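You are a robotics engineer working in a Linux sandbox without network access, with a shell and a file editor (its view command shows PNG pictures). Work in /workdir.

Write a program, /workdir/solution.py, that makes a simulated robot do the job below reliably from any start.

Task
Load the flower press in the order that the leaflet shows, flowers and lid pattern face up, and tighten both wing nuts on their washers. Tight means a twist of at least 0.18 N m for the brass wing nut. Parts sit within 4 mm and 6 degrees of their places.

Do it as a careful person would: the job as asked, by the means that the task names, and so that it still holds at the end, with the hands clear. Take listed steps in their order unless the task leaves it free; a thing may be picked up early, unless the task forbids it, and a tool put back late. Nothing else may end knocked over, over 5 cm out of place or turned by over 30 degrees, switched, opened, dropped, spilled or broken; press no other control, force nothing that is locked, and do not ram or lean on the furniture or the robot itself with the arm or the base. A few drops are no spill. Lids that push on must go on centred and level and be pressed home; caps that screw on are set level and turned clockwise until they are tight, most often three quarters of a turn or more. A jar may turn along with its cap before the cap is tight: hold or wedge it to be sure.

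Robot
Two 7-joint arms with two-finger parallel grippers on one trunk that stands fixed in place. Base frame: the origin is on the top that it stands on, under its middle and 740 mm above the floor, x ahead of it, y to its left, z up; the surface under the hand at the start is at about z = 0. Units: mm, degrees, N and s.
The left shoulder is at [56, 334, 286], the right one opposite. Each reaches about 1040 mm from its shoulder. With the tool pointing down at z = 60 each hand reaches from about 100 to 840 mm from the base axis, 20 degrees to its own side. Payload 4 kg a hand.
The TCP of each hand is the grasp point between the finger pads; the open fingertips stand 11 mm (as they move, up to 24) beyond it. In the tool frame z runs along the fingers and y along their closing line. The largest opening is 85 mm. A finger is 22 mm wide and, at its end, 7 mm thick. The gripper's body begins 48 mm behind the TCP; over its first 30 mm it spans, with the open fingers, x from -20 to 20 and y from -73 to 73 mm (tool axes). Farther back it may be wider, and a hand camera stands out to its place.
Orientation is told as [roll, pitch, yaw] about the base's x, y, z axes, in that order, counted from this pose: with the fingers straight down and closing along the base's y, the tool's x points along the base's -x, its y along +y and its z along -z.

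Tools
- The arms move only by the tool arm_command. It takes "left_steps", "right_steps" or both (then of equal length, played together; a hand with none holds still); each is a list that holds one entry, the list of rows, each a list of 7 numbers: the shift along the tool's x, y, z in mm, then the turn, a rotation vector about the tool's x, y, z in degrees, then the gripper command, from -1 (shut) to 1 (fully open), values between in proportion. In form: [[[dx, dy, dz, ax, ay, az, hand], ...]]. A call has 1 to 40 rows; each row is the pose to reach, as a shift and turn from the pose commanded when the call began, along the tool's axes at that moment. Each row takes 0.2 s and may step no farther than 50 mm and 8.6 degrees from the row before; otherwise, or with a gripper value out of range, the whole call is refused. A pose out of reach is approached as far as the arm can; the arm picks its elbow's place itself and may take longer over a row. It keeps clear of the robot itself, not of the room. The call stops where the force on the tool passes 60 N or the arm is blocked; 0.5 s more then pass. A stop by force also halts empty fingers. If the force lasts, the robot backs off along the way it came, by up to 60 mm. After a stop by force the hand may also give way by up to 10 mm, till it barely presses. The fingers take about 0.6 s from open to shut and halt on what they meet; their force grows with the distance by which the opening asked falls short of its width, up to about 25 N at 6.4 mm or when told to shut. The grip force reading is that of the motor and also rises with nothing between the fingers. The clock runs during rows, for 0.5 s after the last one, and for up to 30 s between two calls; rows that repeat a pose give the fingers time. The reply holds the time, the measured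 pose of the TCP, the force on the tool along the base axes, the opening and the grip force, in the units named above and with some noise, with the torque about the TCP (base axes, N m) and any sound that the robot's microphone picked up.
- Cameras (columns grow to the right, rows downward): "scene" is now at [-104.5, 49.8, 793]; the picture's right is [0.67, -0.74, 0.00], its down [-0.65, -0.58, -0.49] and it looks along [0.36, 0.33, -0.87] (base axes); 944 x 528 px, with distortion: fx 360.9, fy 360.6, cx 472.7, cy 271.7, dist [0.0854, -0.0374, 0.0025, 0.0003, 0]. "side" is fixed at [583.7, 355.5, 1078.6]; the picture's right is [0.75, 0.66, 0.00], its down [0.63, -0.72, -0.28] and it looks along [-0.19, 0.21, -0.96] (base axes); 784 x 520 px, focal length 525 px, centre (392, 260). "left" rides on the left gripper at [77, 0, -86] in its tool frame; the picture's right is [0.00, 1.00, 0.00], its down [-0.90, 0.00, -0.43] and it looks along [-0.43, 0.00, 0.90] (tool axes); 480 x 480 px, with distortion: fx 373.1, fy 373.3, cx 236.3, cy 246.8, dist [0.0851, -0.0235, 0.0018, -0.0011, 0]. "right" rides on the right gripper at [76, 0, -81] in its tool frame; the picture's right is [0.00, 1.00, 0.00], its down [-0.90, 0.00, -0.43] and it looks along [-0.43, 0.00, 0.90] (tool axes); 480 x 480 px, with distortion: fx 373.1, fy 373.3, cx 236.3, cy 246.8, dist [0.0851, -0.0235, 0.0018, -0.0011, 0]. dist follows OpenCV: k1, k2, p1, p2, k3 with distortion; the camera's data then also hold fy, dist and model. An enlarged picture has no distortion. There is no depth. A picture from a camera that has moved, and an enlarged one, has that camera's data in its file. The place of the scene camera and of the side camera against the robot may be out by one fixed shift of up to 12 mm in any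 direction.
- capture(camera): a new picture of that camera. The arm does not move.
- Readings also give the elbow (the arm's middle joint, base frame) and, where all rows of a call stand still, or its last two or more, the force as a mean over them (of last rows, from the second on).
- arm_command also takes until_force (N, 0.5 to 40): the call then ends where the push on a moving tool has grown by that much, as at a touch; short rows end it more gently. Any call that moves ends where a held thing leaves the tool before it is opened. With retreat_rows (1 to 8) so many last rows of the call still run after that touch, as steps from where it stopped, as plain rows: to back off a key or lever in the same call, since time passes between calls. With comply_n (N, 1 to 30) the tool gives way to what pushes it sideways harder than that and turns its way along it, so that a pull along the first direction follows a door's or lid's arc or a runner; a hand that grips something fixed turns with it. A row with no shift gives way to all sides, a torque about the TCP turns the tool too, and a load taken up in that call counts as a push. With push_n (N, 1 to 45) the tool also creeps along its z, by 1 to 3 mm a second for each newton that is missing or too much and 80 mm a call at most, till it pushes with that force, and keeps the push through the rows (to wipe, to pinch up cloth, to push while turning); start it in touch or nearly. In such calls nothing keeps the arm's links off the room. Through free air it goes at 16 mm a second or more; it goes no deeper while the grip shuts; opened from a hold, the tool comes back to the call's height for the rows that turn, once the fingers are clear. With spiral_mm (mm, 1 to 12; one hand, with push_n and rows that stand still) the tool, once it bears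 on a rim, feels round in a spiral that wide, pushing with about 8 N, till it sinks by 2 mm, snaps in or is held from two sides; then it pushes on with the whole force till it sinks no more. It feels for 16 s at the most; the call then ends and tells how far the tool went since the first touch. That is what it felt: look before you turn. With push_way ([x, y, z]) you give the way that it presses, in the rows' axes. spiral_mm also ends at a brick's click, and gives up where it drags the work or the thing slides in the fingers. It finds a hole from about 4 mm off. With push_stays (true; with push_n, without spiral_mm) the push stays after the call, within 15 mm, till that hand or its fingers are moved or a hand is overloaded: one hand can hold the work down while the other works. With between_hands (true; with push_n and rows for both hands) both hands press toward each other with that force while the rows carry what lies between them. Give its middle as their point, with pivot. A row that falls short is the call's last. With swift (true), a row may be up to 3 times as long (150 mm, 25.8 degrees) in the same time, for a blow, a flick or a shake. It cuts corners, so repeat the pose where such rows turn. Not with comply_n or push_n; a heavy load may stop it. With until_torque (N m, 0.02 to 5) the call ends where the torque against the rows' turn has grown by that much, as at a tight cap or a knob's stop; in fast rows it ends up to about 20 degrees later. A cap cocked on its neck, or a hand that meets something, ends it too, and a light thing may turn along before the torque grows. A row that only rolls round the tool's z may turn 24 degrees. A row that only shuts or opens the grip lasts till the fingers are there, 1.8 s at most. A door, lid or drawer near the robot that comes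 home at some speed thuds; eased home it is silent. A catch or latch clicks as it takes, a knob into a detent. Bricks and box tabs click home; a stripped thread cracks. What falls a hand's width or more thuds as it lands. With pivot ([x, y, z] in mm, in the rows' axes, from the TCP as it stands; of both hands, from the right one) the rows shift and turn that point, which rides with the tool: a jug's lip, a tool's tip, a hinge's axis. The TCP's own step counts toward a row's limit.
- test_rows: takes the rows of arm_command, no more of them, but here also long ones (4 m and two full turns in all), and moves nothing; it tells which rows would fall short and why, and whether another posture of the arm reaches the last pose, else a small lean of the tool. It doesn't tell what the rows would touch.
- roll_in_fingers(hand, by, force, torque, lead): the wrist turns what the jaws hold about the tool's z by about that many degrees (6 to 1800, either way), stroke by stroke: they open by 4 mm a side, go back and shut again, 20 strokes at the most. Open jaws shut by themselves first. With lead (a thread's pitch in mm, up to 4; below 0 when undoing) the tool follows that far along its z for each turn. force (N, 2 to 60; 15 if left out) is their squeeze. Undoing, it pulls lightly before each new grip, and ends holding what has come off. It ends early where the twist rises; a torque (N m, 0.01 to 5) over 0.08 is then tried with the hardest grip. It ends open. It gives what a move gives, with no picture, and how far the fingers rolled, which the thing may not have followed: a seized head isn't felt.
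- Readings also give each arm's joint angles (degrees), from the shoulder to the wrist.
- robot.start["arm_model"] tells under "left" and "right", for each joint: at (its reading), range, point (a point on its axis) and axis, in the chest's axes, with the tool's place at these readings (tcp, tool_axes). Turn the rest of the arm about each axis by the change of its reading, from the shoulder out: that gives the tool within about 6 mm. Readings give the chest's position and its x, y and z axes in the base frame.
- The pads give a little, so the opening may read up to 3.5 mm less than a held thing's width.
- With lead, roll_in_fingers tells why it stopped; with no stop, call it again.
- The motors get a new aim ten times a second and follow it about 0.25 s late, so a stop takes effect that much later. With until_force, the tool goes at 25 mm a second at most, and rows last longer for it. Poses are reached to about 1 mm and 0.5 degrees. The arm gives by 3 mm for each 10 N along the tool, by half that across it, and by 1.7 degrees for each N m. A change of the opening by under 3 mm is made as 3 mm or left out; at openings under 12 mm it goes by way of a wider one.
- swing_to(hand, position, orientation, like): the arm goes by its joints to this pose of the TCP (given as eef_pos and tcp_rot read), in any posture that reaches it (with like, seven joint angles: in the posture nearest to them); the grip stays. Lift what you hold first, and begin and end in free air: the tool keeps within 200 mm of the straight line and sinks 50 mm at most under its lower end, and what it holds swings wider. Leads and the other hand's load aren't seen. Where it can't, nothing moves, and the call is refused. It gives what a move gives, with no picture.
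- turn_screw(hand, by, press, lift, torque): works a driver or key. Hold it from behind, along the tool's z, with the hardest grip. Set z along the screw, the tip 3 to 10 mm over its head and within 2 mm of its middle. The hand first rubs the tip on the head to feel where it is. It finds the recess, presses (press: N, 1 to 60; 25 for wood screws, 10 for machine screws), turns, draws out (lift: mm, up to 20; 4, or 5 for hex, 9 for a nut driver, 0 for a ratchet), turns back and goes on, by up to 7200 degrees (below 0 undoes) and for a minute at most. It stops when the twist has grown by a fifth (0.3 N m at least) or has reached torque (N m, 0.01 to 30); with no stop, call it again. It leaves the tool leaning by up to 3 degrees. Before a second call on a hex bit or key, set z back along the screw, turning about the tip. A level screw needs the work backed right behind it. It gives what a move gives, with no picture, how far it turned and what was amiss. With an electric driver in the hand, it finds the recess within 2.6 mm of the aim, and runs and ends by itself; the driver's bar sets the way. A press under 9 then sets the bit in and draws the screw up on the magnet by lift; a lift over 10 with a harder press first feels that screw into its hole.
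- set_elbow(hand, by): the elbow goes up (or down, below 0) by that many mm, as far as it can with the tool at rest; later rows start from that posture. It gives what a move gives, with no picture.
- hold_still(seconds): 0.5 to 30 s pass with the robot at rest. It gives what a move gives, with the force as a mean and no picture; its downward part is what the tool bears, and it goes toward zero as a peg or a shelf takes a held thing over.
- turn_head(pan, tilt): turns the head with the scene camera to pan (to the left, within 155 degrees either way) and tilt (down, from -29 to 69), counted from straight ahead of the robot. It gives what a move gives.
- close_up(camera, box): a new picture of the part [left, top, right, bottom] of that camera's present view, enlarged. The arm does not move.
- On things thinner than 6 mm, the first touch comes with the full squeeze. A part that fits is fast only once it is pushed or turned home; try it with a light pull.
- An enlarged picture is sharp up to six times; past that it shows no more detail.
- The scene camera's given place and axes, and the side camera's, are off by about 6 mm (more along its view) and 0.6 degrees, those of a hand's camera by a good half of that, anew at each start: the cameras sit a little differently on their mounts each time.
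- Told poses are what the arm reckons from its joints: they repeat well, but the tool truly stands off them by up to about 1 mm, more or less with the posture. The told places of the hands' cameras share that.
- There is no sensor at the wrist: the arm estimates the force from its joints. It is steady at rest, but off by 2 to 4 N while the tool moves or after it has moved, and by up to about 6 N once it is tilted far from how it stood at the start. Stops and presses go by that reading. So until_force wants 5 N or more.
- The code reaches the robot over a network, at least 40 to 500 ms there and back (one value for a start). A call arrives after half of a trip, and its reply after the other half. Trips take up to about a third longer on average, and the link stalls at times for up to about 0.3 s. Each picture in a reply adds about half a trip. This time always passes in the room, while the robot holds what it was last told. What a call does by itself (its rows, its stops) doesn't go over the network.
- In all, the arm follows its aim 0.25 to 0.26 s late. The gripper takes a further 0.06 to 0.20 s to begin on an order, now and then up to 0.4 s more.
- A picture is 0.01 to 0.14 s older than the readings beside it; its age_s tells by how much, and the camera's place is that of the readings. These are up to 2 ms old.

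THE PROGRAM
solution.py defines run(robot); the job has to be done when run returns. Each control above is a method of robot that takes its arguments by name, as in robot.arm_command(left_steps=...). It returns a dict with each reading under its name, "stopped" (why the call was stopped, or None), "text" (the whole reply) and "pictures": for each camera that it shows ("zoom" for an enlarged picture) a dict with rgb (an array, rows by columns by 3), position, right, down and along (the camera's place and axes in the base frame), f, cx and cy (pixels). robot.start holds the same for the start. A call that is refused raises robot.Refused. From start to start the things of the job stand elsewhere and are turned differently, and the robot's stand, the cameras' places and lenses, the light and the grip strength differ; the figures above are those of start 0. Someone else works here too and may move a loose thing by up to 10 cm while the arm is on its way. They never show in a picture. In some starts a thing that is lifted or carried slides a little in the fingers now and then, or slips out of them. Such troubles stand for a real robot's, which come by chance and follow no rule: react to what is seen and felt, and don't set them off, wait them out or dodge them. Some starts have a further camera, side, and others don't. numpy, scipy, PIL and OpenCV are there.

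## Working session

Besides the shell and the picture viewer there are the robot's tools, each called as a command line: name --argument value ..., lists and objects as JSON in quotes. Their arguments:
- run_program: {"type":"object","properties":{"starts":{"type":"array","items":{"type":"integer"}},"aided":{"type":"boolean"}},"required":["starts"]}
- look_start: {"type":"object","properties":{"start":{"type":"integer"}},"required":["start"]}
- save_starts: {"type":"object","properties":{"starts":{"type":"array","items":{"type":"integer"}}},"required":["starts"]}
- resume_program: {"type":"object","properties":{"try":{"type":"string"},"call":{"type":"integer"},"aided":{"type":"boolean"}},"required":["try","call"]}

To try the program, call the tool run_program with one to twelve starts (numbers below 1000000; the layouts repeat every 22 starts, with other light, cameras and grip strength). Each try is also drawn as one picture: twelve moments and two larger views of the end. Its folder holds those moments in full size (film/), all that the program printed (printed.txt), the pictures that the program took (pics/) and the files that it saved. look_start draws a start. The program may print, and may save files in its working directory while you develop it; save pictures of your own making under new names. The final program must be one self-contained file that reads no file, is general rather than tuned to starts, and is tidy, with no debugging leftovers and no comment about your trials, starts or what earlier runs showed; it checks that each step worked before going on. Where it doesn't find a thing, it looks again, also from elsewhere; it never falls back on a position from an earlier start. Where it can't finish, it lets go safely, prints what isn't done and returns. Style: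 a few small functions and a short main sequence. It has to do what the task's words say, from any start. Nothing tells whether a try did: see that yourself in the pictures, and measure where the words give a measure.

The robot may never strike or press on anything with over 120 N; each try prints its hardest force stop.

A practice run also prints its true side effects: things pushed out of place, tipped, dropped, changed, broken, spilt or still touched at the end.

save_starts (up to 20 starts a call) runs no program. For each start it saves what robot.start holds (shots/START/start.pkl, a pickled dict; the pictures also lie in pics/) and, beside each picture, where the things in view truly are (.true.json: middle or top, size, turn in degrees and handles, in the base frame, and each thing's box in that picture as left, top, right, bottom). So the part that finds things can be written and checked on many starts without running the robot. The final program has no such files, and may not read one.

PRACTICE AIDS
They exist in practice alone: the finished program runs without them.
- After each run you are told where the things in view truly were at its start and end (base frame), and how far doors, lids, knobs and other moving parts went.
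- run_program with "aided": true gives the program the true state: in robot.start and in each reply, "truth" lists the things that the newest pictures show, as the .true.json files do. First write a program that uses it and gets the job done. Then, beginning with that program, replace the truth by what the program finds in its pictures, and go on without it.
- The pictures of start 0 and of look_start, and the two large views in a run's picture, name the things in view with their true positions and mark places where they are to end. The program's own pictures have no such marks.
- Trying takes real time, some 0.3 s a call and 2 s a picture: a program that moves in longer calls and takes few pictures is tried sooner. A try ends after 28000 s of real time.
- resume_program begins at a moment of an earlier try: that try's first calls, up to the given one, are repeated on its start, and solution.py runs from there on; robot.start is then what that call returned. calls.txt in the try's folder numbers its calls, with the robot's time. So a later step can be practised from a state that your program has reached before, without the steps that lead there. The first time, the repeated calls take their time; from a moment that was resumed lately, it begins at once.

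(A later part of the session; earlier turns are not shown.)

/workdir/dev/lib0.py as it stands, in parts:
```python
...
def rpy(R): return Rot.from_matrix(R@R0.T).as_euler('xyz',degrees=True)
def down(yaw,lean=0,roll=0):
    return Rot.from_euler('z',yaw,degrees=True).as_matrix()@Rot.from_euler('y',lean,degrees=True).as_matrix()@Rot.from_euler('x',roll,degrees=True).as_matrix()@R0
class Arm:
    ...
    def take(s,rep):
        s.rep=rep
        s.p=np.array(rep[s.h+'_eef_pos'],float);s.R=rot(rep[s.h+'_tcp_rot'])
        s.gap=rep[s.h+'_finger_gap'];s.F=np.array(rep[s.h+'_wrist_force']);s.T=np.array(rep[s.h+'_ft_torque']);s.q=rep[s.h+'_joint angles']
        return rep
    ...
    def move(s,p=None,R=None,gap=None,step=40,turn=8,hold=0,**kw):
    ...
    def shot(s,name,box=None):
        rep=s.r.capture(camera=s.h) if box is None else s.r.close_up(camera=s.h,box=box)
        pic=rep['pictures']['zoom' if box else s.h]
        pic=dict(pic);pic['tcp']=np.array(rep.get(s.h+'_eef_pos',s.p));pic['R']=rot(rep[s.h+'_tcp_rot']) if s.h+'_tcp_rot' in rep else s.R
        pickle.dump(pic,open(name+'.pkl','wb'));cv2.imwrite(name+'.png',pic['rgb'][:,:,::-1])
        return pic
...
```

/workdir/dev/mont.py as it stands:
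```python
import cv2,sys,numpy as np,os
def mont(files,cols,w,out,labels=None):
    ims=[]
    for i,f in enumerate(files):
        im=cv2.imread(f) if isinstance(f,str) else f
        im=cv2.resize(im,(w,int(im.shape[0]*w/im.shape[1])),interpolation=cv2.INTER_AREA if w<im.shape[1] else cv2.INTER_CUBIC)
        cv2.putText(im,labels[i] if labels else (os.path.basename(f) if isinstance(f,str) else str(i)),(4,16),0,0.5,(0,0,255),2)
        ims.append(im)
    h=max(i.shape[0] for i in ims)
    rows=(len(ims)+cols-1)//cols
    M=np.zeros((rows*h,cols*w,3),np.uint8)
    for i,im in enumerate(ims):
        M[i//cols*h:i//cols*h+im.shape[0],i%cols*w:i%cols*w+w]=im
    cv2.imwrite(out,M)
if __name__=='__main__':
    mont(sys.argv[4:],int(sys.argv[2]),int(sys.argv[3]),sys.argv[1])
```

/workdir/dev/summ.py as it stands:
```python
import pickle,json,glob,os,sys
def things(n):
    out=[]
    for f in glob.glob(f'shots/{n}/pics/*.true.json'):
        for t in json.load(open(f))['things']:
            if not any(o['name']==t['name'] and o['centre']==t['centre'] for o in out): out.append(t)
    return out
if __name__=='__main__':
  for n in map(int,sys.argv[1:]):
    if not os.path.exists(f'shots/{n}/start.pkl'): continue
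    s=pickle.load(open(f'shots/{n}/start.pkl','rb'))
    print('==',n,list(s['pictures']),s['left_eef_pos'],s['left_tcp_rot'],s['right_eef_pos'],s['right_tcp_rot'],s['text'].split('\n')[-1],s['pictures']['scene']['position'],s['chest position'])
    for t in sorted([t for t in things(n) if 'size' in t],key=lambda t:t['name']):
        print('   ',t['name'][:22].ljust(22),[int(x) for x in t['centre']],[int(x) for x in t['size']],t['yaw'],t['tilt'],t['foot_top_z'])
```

run_program --starts '[0]' --aided true

```text
start 0: the program ran to its end; ended at 28 s after 26 calls; force stops 0; side effects: none; picture: runs/004_start0/film.png
truly, at the start (base frame, mm): flower press base middle [422.0, 599.0, 33.0], turned 111.0 degrees; corrugated card layer middle [643.0, 649.0, 14.0], turned -176.0 degrees; blue daisy blotter middle [179.0, 503.0, 14.0], turned 175.0 degrees; corrugated card layer middle [185.0, 586.0, 14.0], turned 175.0 degrees; cream fern blotter middle [648.0, 566.0, 14.0], turned -176.0 degrees; corrugated card layer middle [653.0, 483.0, 14.0], turned -176.0 degrees; pink viola blotter middle [192.0, 669.0, 14.0], turned 175.0 degrees; corrugated card layer middle [172.0, 421.0, 14.0], turned 175.0 degrees; wooden press lid middle [658.0, 400.0, 17.0], turned -176.0 degrees; steel washer middle [457.0, 402.0, 16.0], turned 170.0 degrees; steel washer middle [408.0, 411.0, 16.0], turned 170.0 degrees; brass wing nut middle [350.0, 379.0, 6.0], turned -67.0 degrees; brass wing nut middle [342.0, 650.0, 6.0], turned 93.0 degrees; flower press leaflet middle [451.0, 209.0, 133.0], turned 173.0 degrees; ribbed drying rack middle [182.0, 545.0, 6.0], turned 175.0 degrees; white tray middle [580.0, -35.0, 12.0], turned 0.0 degrees
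truly, at the end (base frame, mm): flower press base middle [422.0, 599.0, 33.0], turned 111.0 degrees; corrugated card layer middle [643.0, 649.0, 14.0], turned -176.0 degrees; blue daisy blotter middle [179.0, 503.0, 14.0], turned 175.0 degrees; corrugated card layer middle [185.0, 586.0, 14.0], turned 175.0 degrees; cream fern blotter middle [648.0, 566.0, 14.0], turned -176.0 degrees; corrugated card layer middle [653.0, 483.0, 14.0], turned -176.0 degrees; pink viola blotter middle [192.0, 669.0, 14.0], turned 175.0 degrees; corrugated card layer middle [172.0, 421.0, 14.0], turned 175.0 degrees; wooden press lid middle [658.0, 400.0, 17.0], turned -176.0 degrees; steel washer middle [457.0, 402.0, 16.0], turned 170.0 degrees; steel washer middle [408.0, 411.0, 16.0], turned 170.0 degrees; brass wing nut middle [350.0, 379.0, 6.0], turned -67.0 degrees; brass wing nut middle [342.0, 650.0, 6.0], turned 93.0 degrees; ribbed drying rack middle [651.0, 525.0, 6.0], turned -176.0 degrees; hardware block middle [433.0, 407.0, 8.0], turned 170.0 degrees; flower press leaflet middle [451.0, 209.0, 133.0], turned 173.0 degrees
120] [0. 0. 0.] -> [342.5 648.8 119. ] [0. 0. 0.] gap 85.3 F [-0.4  0.   0.7] T [ 0.03 -0.17  0.07] q [-39.2, 29.4, 13.3, 106.6, -9.2, 44.9, -122.7] None [] t 5.7
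move [342 650  60] [0. 0. 0.] -> [342.4 650.   59.9] [-0.1  0.   0.1] gap 85.3 F [ 0.  -0.5  0.7] T [0.18 0.07 0.1 ] q [-41.6, 36.0, 10.4, 109.4, -10.5, 35.6, -121.5] None [] t 6.7
{'position': array([265.4, 649.1, 147.7]), 'right': array([-0.0011,  1.    ,  0.0012]), 'down': array([9.024e-01, 5.000e-04, 4.307e-01]), 'along': array([ 0.4307,  0.0015, -0.9024]), 'f': 1793.4, 'cx': 236.5, 'cy': 153.3, 'age_s': 0.04, 'tcp': array([342.4, 650. ,  59.9]), 'R': array([[-9.99998477e-01, -1.74532571e-03,  3.04617110e-06],
       [-1.74532837e-03,  9.99996954e-01, -1.74532571e-03],
       [-2.11758237e-22, -1.74532837e-03, -9.99998477e-01]])} (480, 480, 3)
move [342 650 120] [0. 0. 0.] -> [341.8 649.6 120.7] [ 0.1 -0.1  0. ] gap 85.3 F [1.  0.1 0.7] T [ 0.14  0.12 -0.2 ] q [-39.6, 29.2, 12.9, 106.6, -8.9, 45.1, -122.8] None [] t 8.2
move [422 599 120] [  0.   0. -69.] -> [422.2 599.1 119.4] [ -0.2   0.4 -69.3] gap 85.3 F [-0.3  1.2 -0.2] T [-0.18 -0.04  0.01] q [-40.3, 32.1, -5.6, 101.1, 4.6, 47.1, -78.2] None [] t 10.7
move [430 440 120] [  0.   0. -90.] -> [429.6 440.2 121.1] [  0.3  -0.3 -89.7] gap 85.3 F [ 0.4  1.  -0.7] T [-0.05  0.01  0.14] q [-26.5, 25.8, -12.7, 113.5, 7.8, 41.3, -81.1] None [] t 13.3
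move [430 440  70] [  0.   0. -90.] -> [430.3 440.4  70.1] [ -0.1   0.1 -90.2] gap 85.3 F [-0.3  0.7  1.2] T [ 0.02 -0.03  0.06] q [-24.0, 31.9, -10.1, 116.1, 10.0, 32.9, -82.7] None [] t 15.1
move [450 560 200] [  0.   0. -90.] -> [450.6 559.2 198.7] [  0.1   0.1 -89.8] gap 85.3 F [-0.8  0.6  0.1] T [-0.19 -0.24 -0.1 ] q [-39.2, 26.2, -12.5, 94.3, 6.4, 60.1, -65.5] None [] t 17.8
move [450 500 200] [ -0. -25. -90.] -> [449.3 500.7 201.4] [ -0.2 -25.4 -89.9] gap 85.3 F [-0.1 -0.4 -0.2] T [-0.02 -0.01  0.11] q [-50.8, 34.1, -20.5, 88.1, -10.2, 73.9, -53.8] None [] t 19.9
move [450 560 200] [0. 0. 0.] -> [450.  560.2 200.1] [0.  0.  0.1] gap 85.3 F [ 0.2 -0.7  0.3] T [0.14 0.   0.01] q [-24.9, 25.3, 8.3, 94.7, -4.1, 60.3, -145.6] None [] t 23.3
move [660 400 110] [0. 0. 4.] -> [660.2 399.3 108.5] [ 0.4 -0.1  3.9] gap 85.3 F [ 1.   0.6 -0.5] T [-0.06  0.16  0.03] q [0.5, 50.1, 14.8, 66.9, -12.1, 64.4, -169.6] None [] t 25.6
move [655 483 110] [0. 0. 4.] -> [655.2 482.3 110.6] [-0.1 -0.1  4. ] gap 85.3 F [-0.7  0.5 -0.4] T [-0.05  0.02 -0.01] q [-7.7, 51.4, 15.0, 63.7, -12.9, 66.3, -161.6] None [] t 27.9
```

```bash
cd /workdir; ls runs/004_start0 runs/004_start0/*/ | head -70; head -c 1800 runs/004_start0/printed.txt; cd runs/004_start0; d=$(dirname $(find . -name top.png)); python3 ../../dev/mont.py ../../view/a.png 4 480 $(for n in top nut nutz base basez basez2 wash washz leaf leafz lid lidz card cardz; do echo $d/$n.png; done)
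```

```text
runs/004_start0:
base.pkl
base.png
basez.pkl
basez.png
basez2.pkl
basez2.png
calls.txt
card.pkl
card.png
cardz.pkl
cardz.png
film
film.png
leaf.pkl
leaf.png
leafz.pkl
leafz.png
lid.pkl
lid.png
lidz.pkl
lidz.png
nut.pkl
nut.png
nutz.pkl
nutz.png
pics
printed.txt
solution.py
top.pkl
top.png
wash.pkl
wash.png
washz.pkl
washz.png

runs/004_start0/film/:
00_0s.png
01_0s.png
02_6s.png
03_6s.png
04_11s.png
05_11s.png
06_18s.png
07_18s.png
08_23s.png
09_23s.png
10_28s.png
11_28s.png

runs/004_start0/pics/:
000_left.json
000_left.png
000_right.json
000_right.png
000_scene.json
000_scene.png
000_side.json
000_side.png
002_left.json
002_left.png
006_left.json
006_left.png
007_zoom.json
007_zoom.png
010_left.json
010_left.png
012_zoom.json
012_zoom.png
013_zoom.json
['stopped', 'text', 'time', 'left_eef_pos', 'left_tcp_rot', 'left_wrist_force', 'left_ft_torque', 'left_finger_gap', 'left_gripper_force', 'left_joint angles', 'left_elbow', 'right_eef_pos', 'right_tcp_rot', 'right_wrist_force', 'right_ft_torque', 'right_finger_gap', 'right_gripper_force', 'right_joint angles', 'right_elbow', 'chest position', 'chest axes', 'head pan, tilt', 'truth', 'pictures', 'arm_model'] ['Refused', 'start']
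move [420 560 350] [0. 0. 0.] -> [418.9 561.4 350.9] [ 0.  -0.1  0. ] gap 85.3 F [0.8 0.8 0.5] T [-0.06  0.05 -0.13] q [-23.8, 15.6, 12.6, 80.3, -3.4, 84.4, -143.7] None [] t 2.8
time: 2.8
left_eef_pos: [418.9, 561.4, 350.9]
left_tcp_rot: [0.0, -0.1, 0.0]
left_wrist_force: [0.8, 0.8, 0.5]
left_ft_torque: [-0.06, 0.05, -0.13]
left_finger_gap: 85.3
left_gripper_force: 0.0
left_joint angles: [-23.8, 15.6, 12.6, 80.3, -3.4, 84.4, -143.7]
left_elbow: [162.0, 381.1, 691.1]
right_eef_pos: [375.1, 31.7, 300.9]
right_tcp_rot: [0.0, 0.0, -0.1]
right_wrist_force: [-0.2, 0.0, -0.1]
right_ft_torque: [0.02, -0.08, 0.04]
right_finger_gap: 85.3
right_gripper_force: 0.0
right_joint angles: [51.6, 23.9, 4.5, 77.1, -1.8, 79.0, 132.8]
right_elbow: [170.0, -200.0, 669.8]
left joints allow a turn about the tool's z of: [360.0, -30.0]
chest position: [0.1, -0.1, 286.0]
chest axes: [[1.0, 0.0, 0.0], [0.0, 1.0, 0.0], [0.0, 0.0, 1.0]]
head pan, tilt: [41.9, 60.7]
move [342 650 120] [0. 0. 0.] -> [342.5 648.8 119. ] [0. 0. 0.] gap 85.3 F [-0.4  0.   0.7] T [ 0.03 -0.17  0.07] q [-39.2, 29.4, 13.3, 106.6, -9.2, 44.9, -122.7] None [] t 5.7
move [342 650  60] [0. 0. 0.] -> [342.4 650.   59.9] [-0.1  0.   0.1] gap 85.3 F [ 0.  -0.5  0.7] T [0.18 0.07 0.1 ] q [-41.6, 36.0, 10.4, 109.4, -10.5, 35.6, -121.5] None [] t 6.7
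{'position': array([265.4, 649.1, 147.7]), 'right': array
```

View /workdir/view/a.png

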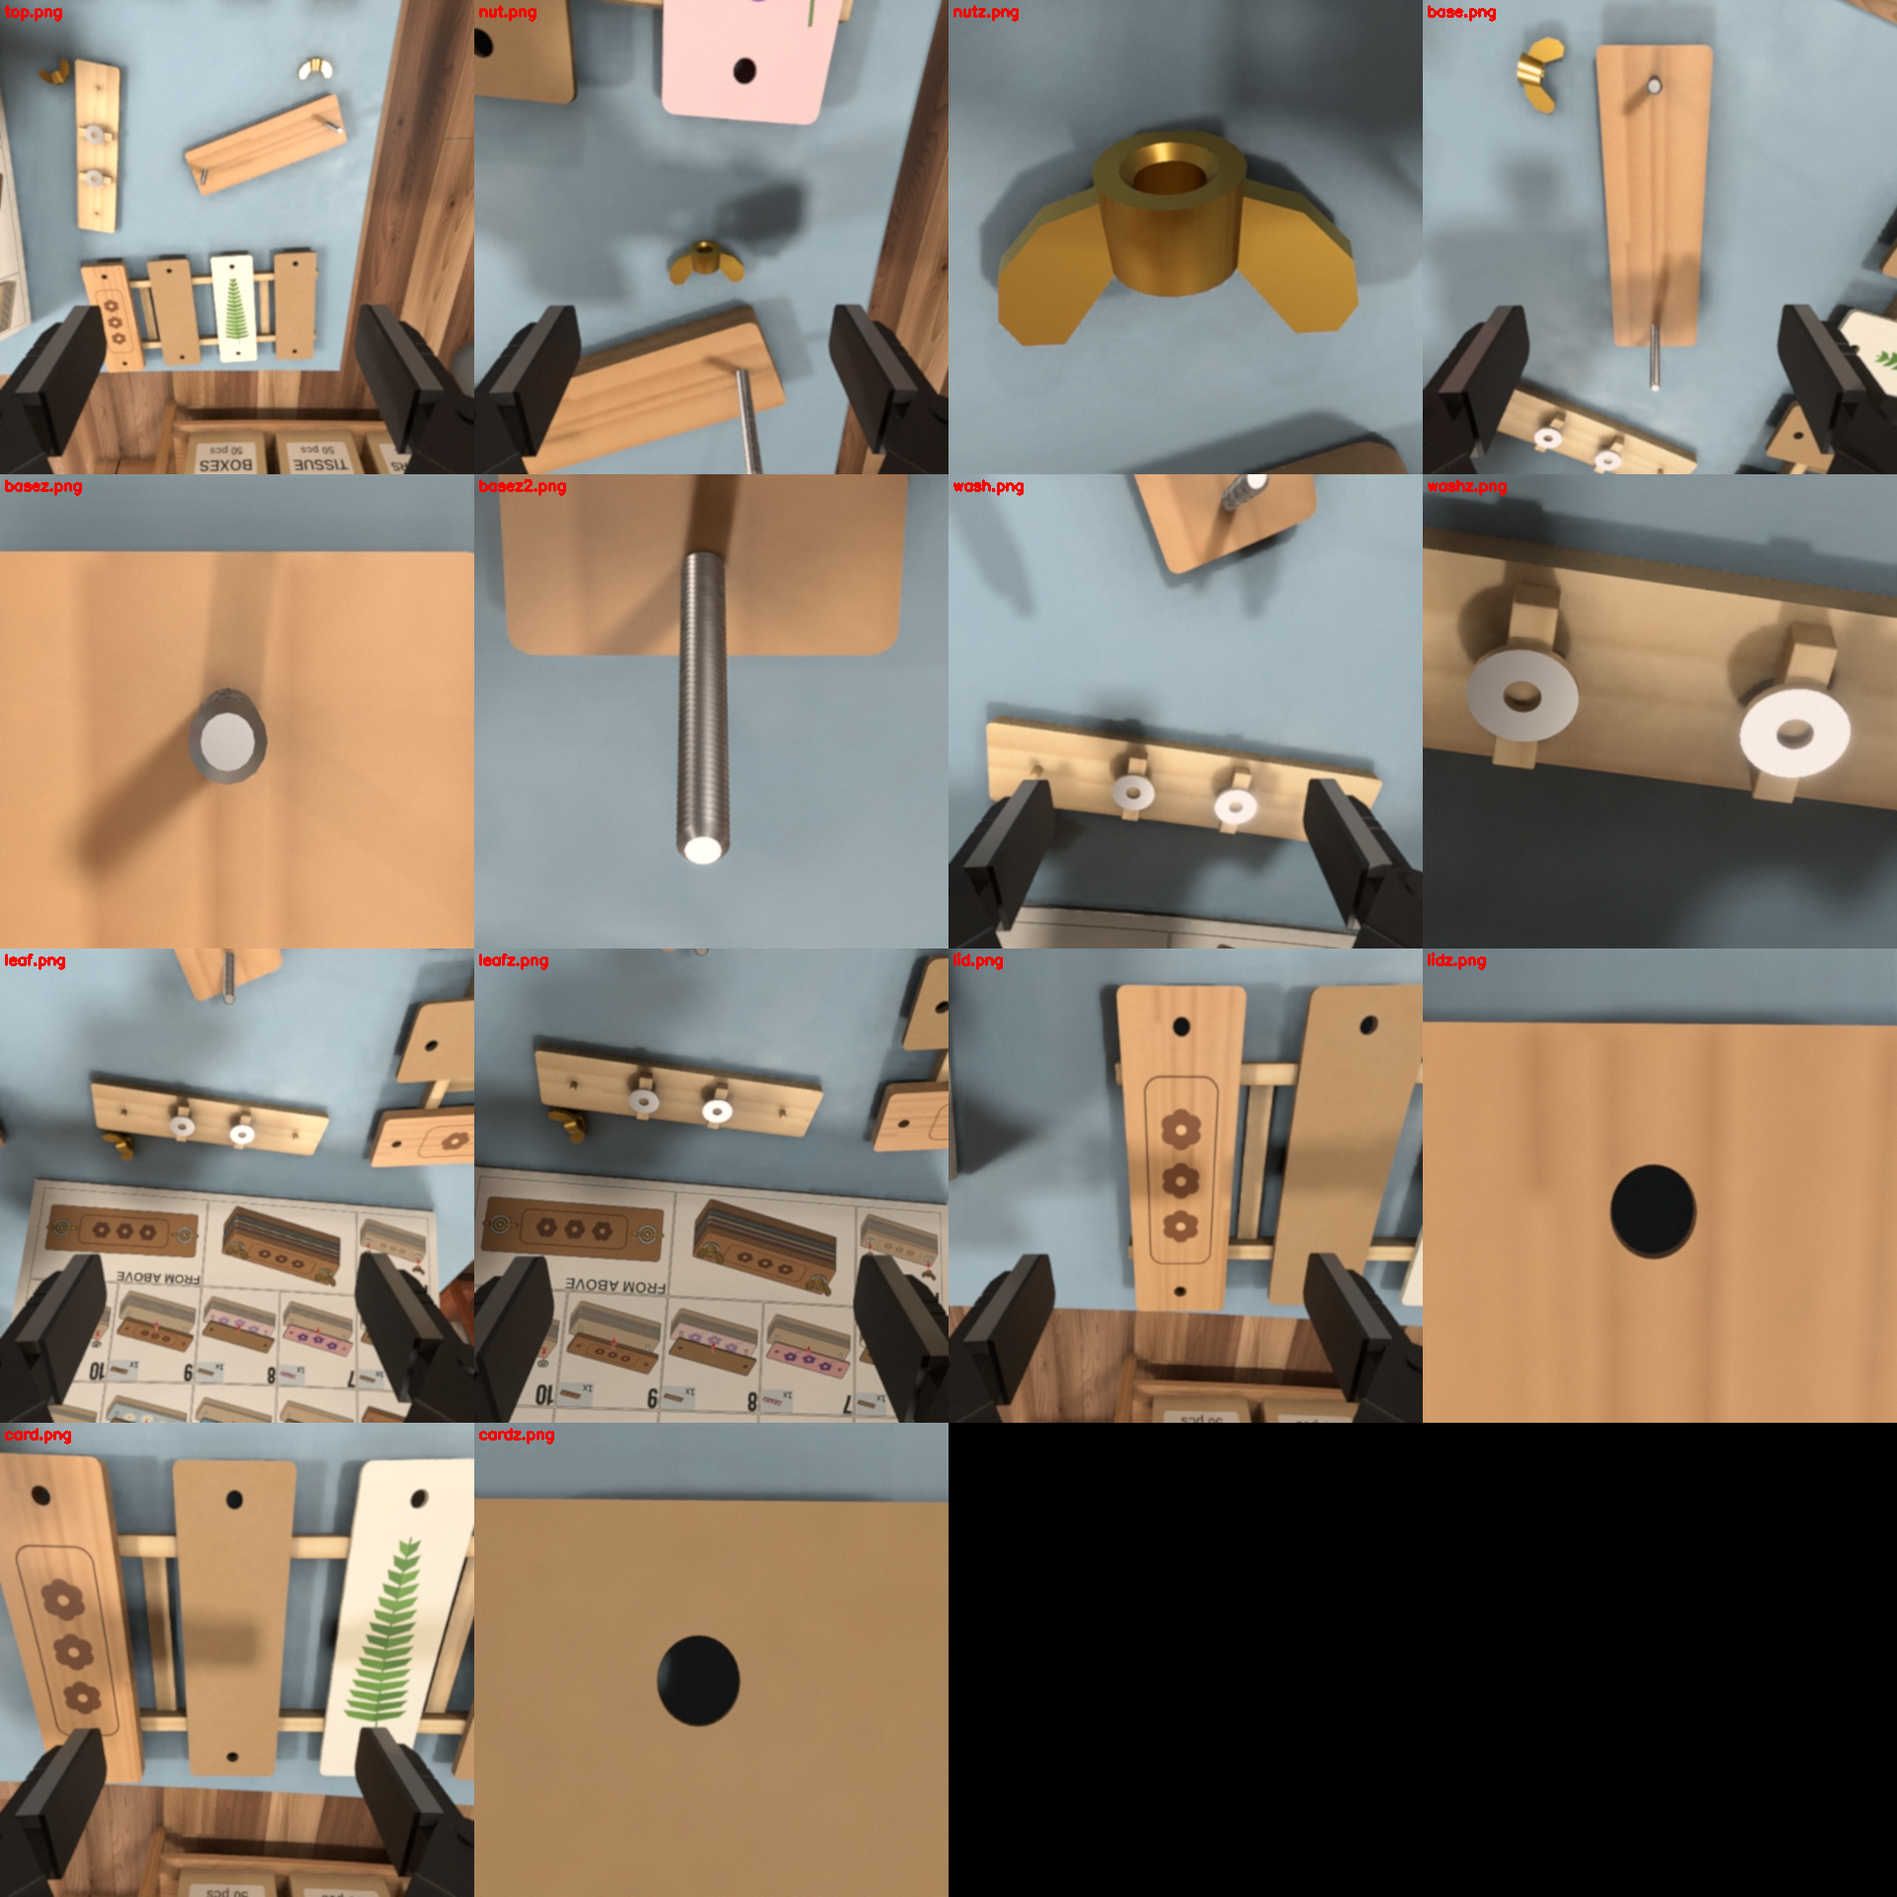

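```bash
cd /workdir; cat > dev/m1.py <<'E'
import pickle,numpy as np,cv2
def L(n,run='004_start0'): return pickle.load(open(f'runs/{run}/{n}.pkl','rb'))
def ray(pic,uv):
    uv=np.array(uv,float).reshape(-1,1,2)
    K=np.array([[pic['f'],0,pic['cx']],[0,pic.get('fy',pic['f']),pic['cy']],[0,0,1]])
    xy=cv2.undistortPoints(uv,K,np.array(pic.get('dist',np.zeros(5)),float)).reshape(-1,2)
    return xy[:,:1]*pic['right']+xy[:,1:]*pic['down']+pic['along']
def on(pic,uv,z):
    d=ray(pic,uv);return pic['position']+d*((z-pic['position'][2])/d[:,2])[:,None]
if __name__=='__main__':
    np.set_printoptions(precision=2,suppress=True)
    def dist(n,a,b,z):
        P=on(L(n),[a,b],z);print(n,P[0],P[1],np.linalg.norm(P[0]-P[1]))
    dist('lidz',(190,266),(278,266),22)
    dist('cardz',(185,261),(269,261),16.5)
    dist('lid',(235.5,79),(234.5,347),22)
    dist('card',(237,78),(235,338),16.5)
    dist('card',(178,78),(298,78),16.5)
    dist('basez',(191,270),(270,270),64)
    dist('basez',(203,270),(258,270),65)
    dist('base',(235,87),(235,393),65)
    dist('washz',(320,262),(433,262),17)
    dist('washz',(358,263),(396,263),17)
    dist('nutz',(147,172),(302,172),6.5)
    dist('nutz',(173,172),(275,172),6.5)
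    dist('nutz',(187,180),(262,180),6.5)
    dist('nutz',(50,315),(415,305),4)
    dist('wash',(89,298),(390,342),14)
E
python3 dev/m1.py; cat runs/004_start0/calls.txt | head -8
```

```text
lidz [588.45 390.58  22.  ] [587.92 398.29  22.  ] 7.730085743614322
cardz [583.21 473.17  16.5 ] [582.67 480.85  16.5 ] 7.698453189238584
lid [588.16 394.25  22.  ] [731.03 403.4   22.  ] 143.15661789542247
card [582.93 476.88  16.5 ] [725.91 485.82  16.5 ] 143.26045115495555
card [584.87 451.17  16.5 ] [581.16 503.48  16.5 ] 52.4392724694852
basez [393.28 663.39  64.  ] [398.67 665.45  64.  ] 5.772137732251323
basez [394.1  663.75  65.  ] [397.83 665.17  65.  ] 3.990514212456545
base [396.08 664.5   65.  ] [446.54 530.75  65.  ] 142.95731704119166
washz [445.7 402.9  17. ] [465.54 402.87  17.  ] 19.84475314121624
washz [452.38 402.67  17.  ] [459.06 402.66  17.  ] 6.6770094972615714
nutz [334.61 641.49   6.5 ] [334.61 655.08   6.5 ] 13.5909573891745
nutz [334.61 643.77   6.5 ] [334.61 652.71   6.5 ] 8.943720116340213
nutz [335.39 644.99   6.5 ] [335.39 651.58   6.5 ] 6.590370957950143
nutz [350.62 632.05   4.  ] [349.53 665.87   4.  ] 33.83712940109348
wash [364.31 422.66  14.  ] [503.52 397.78  14.  ] 141.41380341934948
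1 2.8 s arm_command
2 2.9 s capture
3 5.7 s arm_command
4 6.7 s arm_command
5 6.8 s capture
6 7.0 s close_up
7 8.2 s arm_command
8 10.7 s arm_command
```

```bash
cd /workdir
cat > dev/e2.py <<'E'
def run(robot):
    a=Arm(robot,'left')
    a.move([420,560,300],down(0),hold=3)
    def t(p,R):
        d=a.R.T@(np.array(p)-a.p);w=Rot.from_matrix(a.R.T@R).as_rotvec(degrees=True)
        r=robot.test_rows(left_steps=[[[*map(float,d),*map(float,w),1.]]])
        print('TEST',p,np.round(rpy(R)),{k:v for k,v in r.items() if k!='pictures'})
    t([172,421,35],down(-5));t([172,421,35],down(-5,15));t([172,421,35],down(-5,25));t([179,503,35],down(-5));t([179,503,35],down(-5,10));t([420,560,300],down(60))
    # settling
    a.move([450,500,150],down(-20))
    for k in range(3):
        a.take(robot.hold_still(seconds=0.5));print(a.p,np.round(rpy(a.R),2),a.F)
    for k in range(3):
        a.move([450,500,150],down(-20))
    a.move([450,500,100],down(-20),hold=3)
    a.move([450.5,500,100],down(-20),hold=2)
    a.move([450.5,500.3,100],down(-20.3),hold=2)
    # finger reach
    for g in (85,70,54,34,20,13,0):
        a.move([470,490,35],down(-20),gap=g,hold=4)
        a.shot(f'gap{g}')
        r=a.move([470,490,0],down(-20),step=2,until_force=5)
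        a.take(robot.hold_still(seconds=0.5));print('TOUCH',g,a.gap,a.p,a.F)
    print(r['text'])
    a.move([470,490,100],down(-20),gap=85)
    a.move([450,560,300],down(-90))
    a.move([450,540,300],down(-90,-25))
    p=a.shot('leaf');a.shot('leafz',[0,100,240,340]);a.shot('leafz2',[240,100,480,340])
    a.move([450,560,300],down(-90,-50))
    p=a.shot('leafb');a.shot('leafbz',[0,60,260,320]);a.shot('leafbz2',[220,60,480,320])
    a.move([450,560,300],down(-90))
    k=0
    for yaw,z in ((4,110),(-86,110),(-176,110),(-266,110),(-176,220),(-86,220),(4,220)):
        a.move([655,483,z],down(yaw),hold=4) if abs(yaw-rpy(a.R)[2])<170 or yaw<-180 else None
        a.shot(f'cal{k}');k+=1
E
cat dev/lib0.py dev/e2.py > solution.py
```

```text
(no output)
```

run_program --starts '[0]'

```text
start 0: the program ran to its end; ended at 76 s after 68 calls; force stops 0; side effects: none; picture: runs/005_start0/film.png
truly, at the start (base frame, mm): flower press base middle [422.0, 599.0, 33.0], turned 111.0 degrees; corrugated card layer middle [643.0, 649.0, 14.0], turned -176.0 degrees; blue daisy blotter middle [179.0, 503.0, 14.0], turned 175.0 degrees; corrugated card layer middle [185.0, 586.0, 14.0], turned 175.0 degrees; cream fern blotter middle [648.0, 566.0, 14.0], turned -176.0 degrees; corrugated card layer middle [653.0, 483.0, 14.0], turned -176.0 degrees; pink viola blotter middle [192.0, 669.0, 14.0], turned 175.0 degrees; corrugated card layer middle [172.0, 421.0, 14.0], turned 175.0 degrees; wooden press lid middle [658.0, 400.0, 17.0], turned -176.0 degrees; steel washer middle [457.0, 402.0, 16.0], turned 170.0 degrees; steel washer middle [408.0, 411.0, 16.0], turned 170.0 degrees; brass wing nut middle [350.0, 379.0, 6.0], turned -67.0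 degrees; brass wing nut middle [342.0, 650.0, 6.0], turned 93.0 degrees; flower press leaflet middle [451.0, 209.0, 133.0], turned 173.0 degrees; ribbed drying rack middle [182.0, 545.0, 6.0], turned 175.0 degrees; white tray middle [580.0, -35.0, 12.0], turned 0.0 degrees
truly, at the end (base frame, mm): flower press base middle [423.0, 588.0, 33.0], turned 101.0 degrees; corrugated card layer middle [643.0, 649.0, 14.0], turned -176.0 degrees; blue daisy blotter middle [179.0, 503.0, 14.0], turned 175.0 degrees; corrugated card layer middle [185.0, 586.0, 14.0], turned 175.0 degrees; cream fern blotter middle [648.0, 566.0, 14.0], turned -176.0 degrees; corrugated card layer middle [653.0, 483.0, 14.0], turned -176.0 degrees; pink viola blotter middle [192.0, 669.0, 14.0], turned 175.0 degrees; corrugated card layer middle [172.0, 421.0, 14.0], turned 175.0 degrees; wooden press lid middle [658.0, 400.0, 17.0], turned -176.0 degrees; steel washer middle [457.0, 402.0, 16.0], turned 170.0 degrees; steel washer middle [408.0, 411.0, 16.0], turned 170.0 degrees; brass wing nut middle [350.0, 379.0, 6.0], turned -67.0 degrees; brass wing nut middle [342.0, 650.0, 6.0], turned 93.0 degrees; ribbed drying rack middle [651.0, 525.0, 6.0], turned -176.0 degrees; flower press leaflet middle [451.0, 209.0, 133.0], turned 173.0 degrees; hardware block middle [433.0, 407.0, 8.0], turned 170.0 degrees
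00.9]
right_tcp_rot: [0.0, 0.0, -0.1]
right_wrist_force: [-0.2, -0.1, -0.1]
right_ft_torque: [0.02, -0.09, 0.04]
right_finger_gap: 85.3
right_gripper_force: 0.1
right_joint angles: [51.6, 23.9, 4.4, 77.1, -1.8, 79.0, 132.8]
right_elbow: [170.2, -200.0, 669.9]
left joints allow a turn about the tool's z of: [360.0, -90.0]
chest position: [0.1, -0.1, 286.0]
chest axes: [[1.0, 0.0, 0.0], [0.0, 1.0, 0.0], [0.0, 0.0, 1.0]]
head pan, tilt: [41.9, 60.7]
stopped in row 8 (left hand): the force on the tool changed by as much as was asked; the commanded pose now lies on the row's line, as far along as the tool got
move [470 490 100] [  0.   0. -20.] -> [470.5 489.9  99.5] [  0.1   0.2 -20. ] gap 85.3 F [-0.4  1.2  0.4] T [-0.09 -0.08 -0.03] q [-15.8, 32.7, 8.0, 104.7, -5.9, 43.1, -133.1] None [] t 48.0
move [450 560 300] [  0.   0. -90.] -> [449.  559.8 300.3] [  0.2   0.1 -90. ] gap 85.3 F [ 0.4  0.6 -0.1] T [-0.12 -0.11  0.05] q [-35.6, 20.4, -7.1, 82.8, 2.5, 76.7, -61.5] None [] t 50.4
move [450 540 300] [ -0. -25. -90.] -> [450.5 540.1 300.2] [  0.1 -24.9 -90.2] gap 85.3 F [-1.3  1.   0. ] T [-0.03 -0.23  0.31] q [-47.4, 30.8, -10.8, 72.2, -14.1, 92.9, -51.3] None [] t 51.8
move [450 560 300] [  0. -50. -90.] -> [449.9 559.7 300.1] [ -0.3 -50.2 -89.6] gap 85.3 F [-0.8 -0.6  0.2] T [ 0.04 -0.13  0.48] q [-55.9, 47.2, -13.1, 57.7, -26.2, 111.7, -48.3] None [] t 53.7
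move [450 560 300] [  0.   0. -90.] -> [449.9 559.8 299.7] [  0.    0.1 -89.9] gap 85.3 F [-0.1 -0.3  0.3] T [ 0.05 -0.08 -0.07] q [-34.4, 20.5, -5.5, 82.6, 2.1, 76.9, -61.3] None [] t 56.2
move [655 483 110] [0. 0. 4.] -> [654.6 482.5 109.4] [-0.1  0.3  3.7] gap 85.3 F [-0.8 -0.4  0.2] T [ 0.04 -0.18  0.01] q [-8.6, 51.6, 13.1, 63.3, -11.1, 66.6, -162.4] None [] t 60.0
move [655 483 110] [  0.   0. -86.] -> [654.8 483.3 110.6] [ -0.1   0.1 -85.6] gap 85.3 F [ 0.8  1.  -1.1] T [-0.11 -0.03  0.  ] q [-17.8, 51.6, -7.4, 62.8, 6.5, 66.0, -83.8] None [] t 64.0
move [655 483 110] [   0.    0. -176.] -> [655.1 483.1 109.4] [  -0.2    0.2 -176. ] gap 85.3 F [0.1 0.2 1.4] T [-0.12 -0.08 -0.04] q [-26.5, 54.3, -27.5, 62.9, 24.1, 67.8, -3.9] None [] t 68.0
move [655 483 110] [ 0.  0. 94.] -> [655.3 483.1 110.1] [ 0.   0.3 93.9] gap 85.3 F [ 0.4  0.4 -0.3] T [-0.04 -0.08  0.13] q [-33.3, 59.3, -46.2, 61.8, 40.0, 73.5, 77.9] None [] t 72.0
move [655 483 220] [0. 0. 4.] -> [654.8 482.9 220.3] [0. 0. 4.] gap 85.3 F [-1.1 -0.5 -0.4] T [-0.01 -0.13  0.03] q [-34.9, 58.3, -64.4, 51.2, 50.2, 92.4, 166.2] None [] t 76.3
```

```bash
cd /workdir; cat $(ls -d runs/* | tail -1)/printed.txt | cut -c1-900
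```

```text
move [420 560 300] [0. 0. 0.] -> [420.1 560.  299.8] [0. 0. 0.] gap 85.3 F [-0.3  0.5 -0.4] T [-0.19 -0.02 -0.08] q [-23.4, 16.9, 12.7, 88.0, -3.8, 75.5, -143.5] None [] t 2.6
TEST [172, 421, 35] [ 0.  0. -5.] {'stopped': None, 'text': 'left hand would fall short: row 1 (row 1: joint 4 at its end (1 is at the shoulder); short by 91.0 mm and 2.0 degrees; no clear posture reaches the last pose from here; it does with the tool turned by [-30.0, 3.0, 0.0] degrees about the base axes)', 'left hand would fall short': 'row 1 (row 1: joint 4 at its end (1 is at the shoulder); short by 91.0 mm and 2.0 degrees; no clear posture reaches the last pose from here; it does with the tool turned by [-30.0, 3.0, 0.0] degrees about the base axes)'}
TEST [172, 421, 35] [-0. 15. -5.] {'stopped': None, 'text': 'left hand would fall short: row 1 (row 1: joint 4, 7 at its end (1 is at the shoulder); short by 36.0 mm and 1.0 degrees; no clear posture reaches the last pose from here; it does with the tool turned by [-14.0, 1.0, 4.0] degrees about the base axes)', 'left hand would fall short': 'row 1 (row 1: joint 4, 7 at its end (1 is at the shoulder); short by 36.0 mm and 1.0 degrees; no clear posture reaches the last pose from here; it does with the tool turned by [-14.0, 1.0, 4.0] degrees about the base axes)'}
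TEST [172, 421, 35] [ 0. 25. -5.] {'stopped': None, 'text': 'every row is in reach', 'every row is in reach': ''}
TEST [179, 503, 35] [ 0.  0. -5.] {'stopped': None, 'text': 'left hand would fall short: row 1 (row 1: joint 4 at its end (1 is at the shoulder); short by 33.0 mm and 0.0 degrees; no clear posture reaches the last pose from here; it does with the tool turned by [-15.0, 1.0, 0.0] degrees about the base axes)', 'left hand would fall short': 'row 1 (row 1: joint 4 at its end (1 is at the shoulder); short by 33.0 mm and 0.0 degrees; no clear posture reaches the last pose from here; it does with the tool turned by [-15.0, 1.0, 0.0] degrees about the base axes)'}
TEST [179, 503, 35] [-0. 10. -5.] {'stopped': None, 'text': 'every row is in reach', 'every row is in reach': ''}
TEST [420, 560, 300] [ 0.  0. 60.] {'stopped': None, 'text': 'every row is in reach', 'every row is in reach': ''}
move [450 500 150] [  0.   0. -20.] -> [449.9 500.1 150.1] [  0.    0.3 -20. ] gap 85.3 F [-0.2  0.   0.5] T [0.   0.09 0.  ] q [-19.7, 26.3, 5.5, 104.1, -2.9, 50.0, -133.5] None [] t 4.8
[449.8 500.1 150.3] [  0.    0.2 -19.9] [-0.2 -0.2  0.3]
[449.8 500.1 150.3] [  0.    0.2 -19.9] [-0.2 -0.2  0.4]
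[449.8 500.1 150.3] [  0.    0.2 -19.9] [-0.2 -0.2  0.4]
move [450 500 150] [  0.   0. -20.] -> [449.8 500.1 150.3] [  0.    0.2 -19.9] gap 85.3 F [-0.2 -0.2  0.4] T [0.05 0.07 0.  ] q [-19.8, 26.2, 5.5, 104.1, -3.0, 49.9, -133.5] None [] t 8.9
move [450 500 150] [  0.   0. -20.] -> [449.8 499.9 150. ] [  0.2  -0.5 -19.9] gap 85.3 F [ 0.7 -1.1  0. ] T [0.08 0.08 0.  ] q [-20.1, 25.9, 5.3, 104.8, -3.4, 49.0, -133.1] None [] t 9.7
move [450 500 150] [  0.   0. -20.] -> [450.6 500.7 149.8] [  0.    0.2 -20.4] gap 85.3 F [ 0.6 -0.6  0. ] T [-0.06 -0.01 -0.05] q [-19.8, 26.3, 5.4, 104.0, -2.9, 50.0, -133.1] None [] t 10.5
move [450 500 100] [  0.   0. -20.] -> [449.5 498.6  99.9] [ -0.2  -0.3 -19.9] gap 85.3 F [ 1.1  0.8 -0.3] T [-0.03  0.21 -0.02] q [-20.2, 31.0, 5.2, 107.9, -4.7, 41.3, -132.0] None [] t 12.1
move [450.5 500.  100. ] [  0.   0. -20.] -> [450.3 500.7  99.9] [  0.    0.2 -19.9] gap 85.3 F [ 0.8  0.6 -0.7] T [-0.03  0.08  0.05] q [-19.8, 31.3, 5.6, 107.4, -4.2, 41.7, -132.4] None [] t 13.3
move [450.5 500.3 100. ] [  0.    0.  -20.3] -> [451.  499.8  99.9] [  0.    0.2 -20.4] gap 85.3 F [ 1.   0.6 -1.1] T [ 0.01 -0.05  0.07] q [-19.7, 31.3, 5.5, 107.3, -4.1, 41.7, -132.1] None [] t 14.5
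move [470 490  35] [  0.   0. -20.] -> [470.7 490.4  35.2] [  0.   -0.4 -19.8] gap 85.3 F [ 0.4  0.3 -0.2] T [-0.06  0.02  0.01] q [-19.0, 39.7, 3.9, 107.6, -5.0, 32.6, -134.0] None [] t 16.3
move [470 490   0] [  0.   0. -20.] -> [471.2 490.4  24.2] [  0.2  -0.3 -19.9] gap 85.3 F [0.6 0.4 1. ] T [-0.1  -0.18  0.03] q [-18.8, 41.1, 4.0, 107.9, -5.3, 30.8, -133.7] stopped in row 8 (left hand): the force on the tool changed by as much as was asked; the commanded pose now lies on the row's line, as far along as the tool got [] t 18.7
TOUCH 85 85.3 [470.1 490.7  24.2] [-0.5  0.8  0. ]
move [470 490  35] [  0.   0. -20.] -> [469.8 489.4  34.6] [ -0.1   0.3 -20.3] gap 70.3 F [ 0.7 -0.2 -0.8] T [ 0.08  0.08 -0.27] q [-18.3, 39.9, 4.5, 107.3, -5.0, 33.2, -133.8] None [] t 21.4
move [470 490   0] [  0.   0. -20.] -> [470.9 489.6  31.5] [  0.3   0.2 -20.2] gap 70.3 F [-0.5 -0.1  0.6] T [ 0.17 -0.09  0.12] q [-17.9, 40.3, 4.8, 107.5, -5.1, 32.4, -133.9] stopped in row 5 (left hand): the force on the tool changed by as much as was asked; the commanded pose now lies on the row's line, as far along as the tool got [] t 23.2
TOUCH 70 70.3 [470.9 489.6  31.5] [-0.5 -0.1  0.6]
move [470 490  35] [  0.   0. -20.] -> [469.3 490.2  35.7] [ -0.3   0.1 -20.1] gap 54.4 F [0.  0.  2.6] T [ 0.09  0.05 -0.09] q [-18.6, 39.8, 4.4, 107.2, -5.4, 33.5, -133.3] None [] t 25.9
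move [470 490   0] [  0.   0. -20.] -> [471.3 490.8  34.8] [  0.4  -0.1 -20.1] gap 54.4 F [-0.5 -0.9  2.4] T [0.16 0.24 0.04] q [-18.0, 39.9, 4.9, 107.5, -5.5, 32.6, -133.5] stopped in row 4 (left hand): the force on the tool changed by as much as was asked; the commanded pose now lies on the row's line, as far along as the tool got [] t 27.5
TOUCH 54 54.4 [471.4 490.8  34.8] [-0.4 -0.9  2.5]
move [470 490  35] [  0.   0. -20.] -> [472.2 491.5  37.5] [  0.3   0.1 -20.1] gap 35.3 F [0.7 0.  7. ] T [ 0.27  0.02 -0.15] q [-17.9, 39.7, 5.1, 107.0, -5.4, 33.4, -133.6] None [] t 30.2
move [470 490   0] [  0.   0. -20.] -> [473.9 492.1  37.3] [  0.7  -0.1 -20.2] gap 34.9 F [-0.9 -0.7  2.7] T [ 0.2  -0.02  0.11] q [-17.5, 39.7, 5.4, 107.1, -5.5, 32.9, -133.6] stopped in row 4 (left hand): the force on the tool changed by as much as was asked; the commanded pose now lies on the row's line, as far along as the tool got [] t 31.8
TOUCH 34 34.9 [473.9 492.1  37.2] [-0.8 -0.8  2.8]
move [470 490  35] [  0.   0. -20.] -> [473.3 493.9  39.4] [  0.8  -0.2 -20.1] gap 20.8 F [1.6 5.5 7.9] T [ 0.02 -0.03 -0.16] q [-17.8, 39.4, 5.4, 107.2, -5.5, 33.0, -133.3] None [] t 34.5
move [470 490   0] [  0.   0. -20.] -> [475.3 493.1  39.2] [  1.2  -0.4 -20.2] gap 19.5 F [-0.7  0.2  2.2] T [ 0.05 -0.09 -0.01] q [-17.3, 39.4, 5.7, 107.4, -5.7, 32.4, -133.3] stopped in row 4 (left hand): the force on the tool changed by as much as was asked; the commanded pose now lies on the row's line, as far along as the tool got [] t 36.0
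TOUCH 20 19.5 [475.3 493.2  39.2] [-0.8  0.1  2.3]
move [470 490  35] [  0.   0. -20.] -> [469.9 489.8  33.8] [  0.    0.1 -19.8] gap 12.8 F [ 0.6  0.2 -0.2] T [ 0.11  0.03 -0.05] q [-17.7, 40.0, 5.4, 107.4, -6.2, 32.9, -133.2] None [] t 38.7
move [470 490   0] [  0.   0. -20.] -> [469.8 489.9  24.4] [  0.    0.1 -19.8] gap 12.8 F [-0.6 -0.5  0.7] T [ 0.04 -0.14  0.01] q [-17.7, 41.1, 5.3, 107.7, -6.5, 31.6, -132.9] stopped in row 6 (left hand): the force on the tool changed by as much as was asked; the commanded pose now lies on the row's line, as far along as the tool got [] t 40.7
TOUCH 13 12.8 [470.  490.   24.4] [-0.4 -0.4  0.2]
move [470 490  35] [  0.   0. -20.] -> [469.6 490.4  34.5] [ -0.2  -0.3 -20.2] gap 0.0 F [ 0.4  0.  -0.6] T [ 0.04  0.1  -0.09] q [-18.4, 39.8, 5.0, 107.6, -6.6, 32.7, -132.0] None [] t 43.4
move [470 490   0] [  0.   0. -20.] -> [469.7 490.   24.1] [ -0.2  -0.3 -20.2] gap 0.0 F [ 0.8 -0.2  1.8] T [0.25 0.21 0.08] q [-18.4, 41.1, 4.9, 107.8, -6.9, 31.3, -131.7] stopped in row 8 (left hand): the force on the tool changed by as much as was asked; the commanded pose now lies on the row's line, as far along as the tool got [] t 45.8
TOUCH 0 0.0 [469.9 490.1  24.2] [ 1.  -0.1  1.4]
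time: 45.8
left_eef_pos: [469.7, 490.0, 24.1]
left_tcp_rot: [-0.2, -0.3, -20.2]
left_wrist_force: [0.8, -0.2, 1.8]
left_ft_torque: [0.25, 0.21, 0.08]
left_finger_gap: 0.0
left_gripper_force: 20.2
left_joint angles: [-18.4, 41.1, 4.9, 107.8, -6.9, 31.3, -131.7]
left_elbow: [320.8, 423.0, 601.9]
right_eef_pos: [375.1, 31.6, 300.9]
right_tcp_rot: [0.0, 0.0, -0.1]
right_wrist_force: [-0.2, -0.1, -0.1]
right_ft_torque: [0.02, -0.09, 0.04]
right_finger_gap: 85.3
right_gripper_force: 0.1
right_joint angles: [51.6, 23.9, 4.4, 77.1, -1.8, 79.0, 132.8]
right_elbow: [170.2, -200.0, 669.9]
left joints allow a turn about the tool's z of: [360.0, -90.0]
chest position: [0.1, -0.1, 286.0]
chest axes: [[1.0, 0.0, 0.0], [0.0, 1.0, 0.0], [0.0, 0.0, 1.0]]
head pan, tilt: [41.9, 60.7]
stopped in row 8 (left hand): the force on the tool changed by as much as was asked; the commanded pose now lies on the row's line, as far along as the tool got
move [470 490 100] [  0.   0. -20.] -> [470.5 489.9  99.5] [  0.1   0.2 -20. ] gap 85.3 F [-0.4  1.2  0.4] T [-0.09 -0.08 -0.03] q [-15.8, 32.7, 8.0, 104.7, -5.9, 43.1, -133.1] None [] t 48.0
move [450 560 300] [  0.   0. -90.] -> [449.  559.8 300.3] [  0.2   0.1 -90. ] gap 85.3 F [ 0.4  0.6 -0.1] T [-0.12 -0.11  0.05] q [-35.6, 20.4, -7.1, 82.8, 2.5, 76.7, -61.5] None [] t 50.4
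move [450 540 300] [ -0. -25. -90.] -> [450.5 540.1 300.2] [  0.1 -24.9 -90.2] gap 85.3 F [-1.3  1.   0. ] T [-0.03 -0.23  0.31] q [-47.4, 30.8, -10.8, 72.2, -14.1, 92.9, -51.3] None [] t 51.8
move [450 560 300] [  0. -50. -90.] -> [449.9 559.7 300.1] [ -0.3 -50.2 -89.6] gap 85.3 F [-0.8 -0.6  0.2] T [ 0.04 -0.13  0.48] q [-55.9, 47.2, -13.1, 57.7, -26.2, 111.7, -48.3] None [] t 53.7
move [450 560 300] [  0.   0. -90.] -> [449.9 559.8 299.7] [  0.    0.1 -89.9] gap 85.3 F [-0.1 -0.3  0.3] T [ 0.05 -0.08 -0.07] q [-34.4, 20.5, -5.5, 82.6, 2.1, 76.9, -61.3] None [] t 56.2
move [655 483 110] [0. 0. 4.] -> [654.6 482.5 109.4] [-0.1  0.3  3.7] gap 85.3 F [-0.8 -0.4  0.2] T [ 0.04 -0.18  0.01] q [-8.6, 51.6, 13.1, 63.3, -11.1, 66.6, -162.4] None [] t 60.0
move [655 483 110] [  0.   0. -86.] -> [654.8 483.3 110.6] [ -0.1   0.1 -85.6] gap 85.3 F [ 0.8  1.  -1.1] T [-0.11 -0.03  0.  ] q [-17.8, 51.6, -7.4, 62.8, 6.5, 66.0, -83.8] None [] t 64.0
move [655 483 110] [   0.    0. -176.] -> [655.1 483.1 109.4] [  -0.2    0.2 -176. ] gap 85.3 F [0.1 0.2 1.4] T [-0.12 -0.08 -0.04] q [-26.5, 54.3, -27.5, 62.9, 24.1, 67.8, -3.9] None [] t 68.0
move [655 483 110] [ 0.  0. 94.] -> [655.3 483.1 110.1] [ 0.   0.3 93.9] gap 85.3 F [ 0.4  0.4 -0.3] T [-0.04 -0.08  0.13] q [-33.3, 59.3, -46.2, 61.8, 40.0, 73.5, 77.9] None [] t 72.0
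move [655 483 220] [0. 0. 4.] -> [654.8 482.9 220.3] [0. 0. 4.] gap 85.3 F [-1.1 -0.5 -0.4] T [-0.01 -0.13  0.03] q [-34.9, 58.3, -64.4, 51.2, 50.2, 92.4, 166.2] None [] t 76.3
```

```bash
cd /workdir; d=$(ls -d runs/* | tail -1); python3 dev/mont.py view/a.png 4 480 $(for n in leafb leafbz leafbz2 gap54 gap34 gap20 gap0 cal2; do echo $d/$n.png; done)
```

```text
(no output)
```

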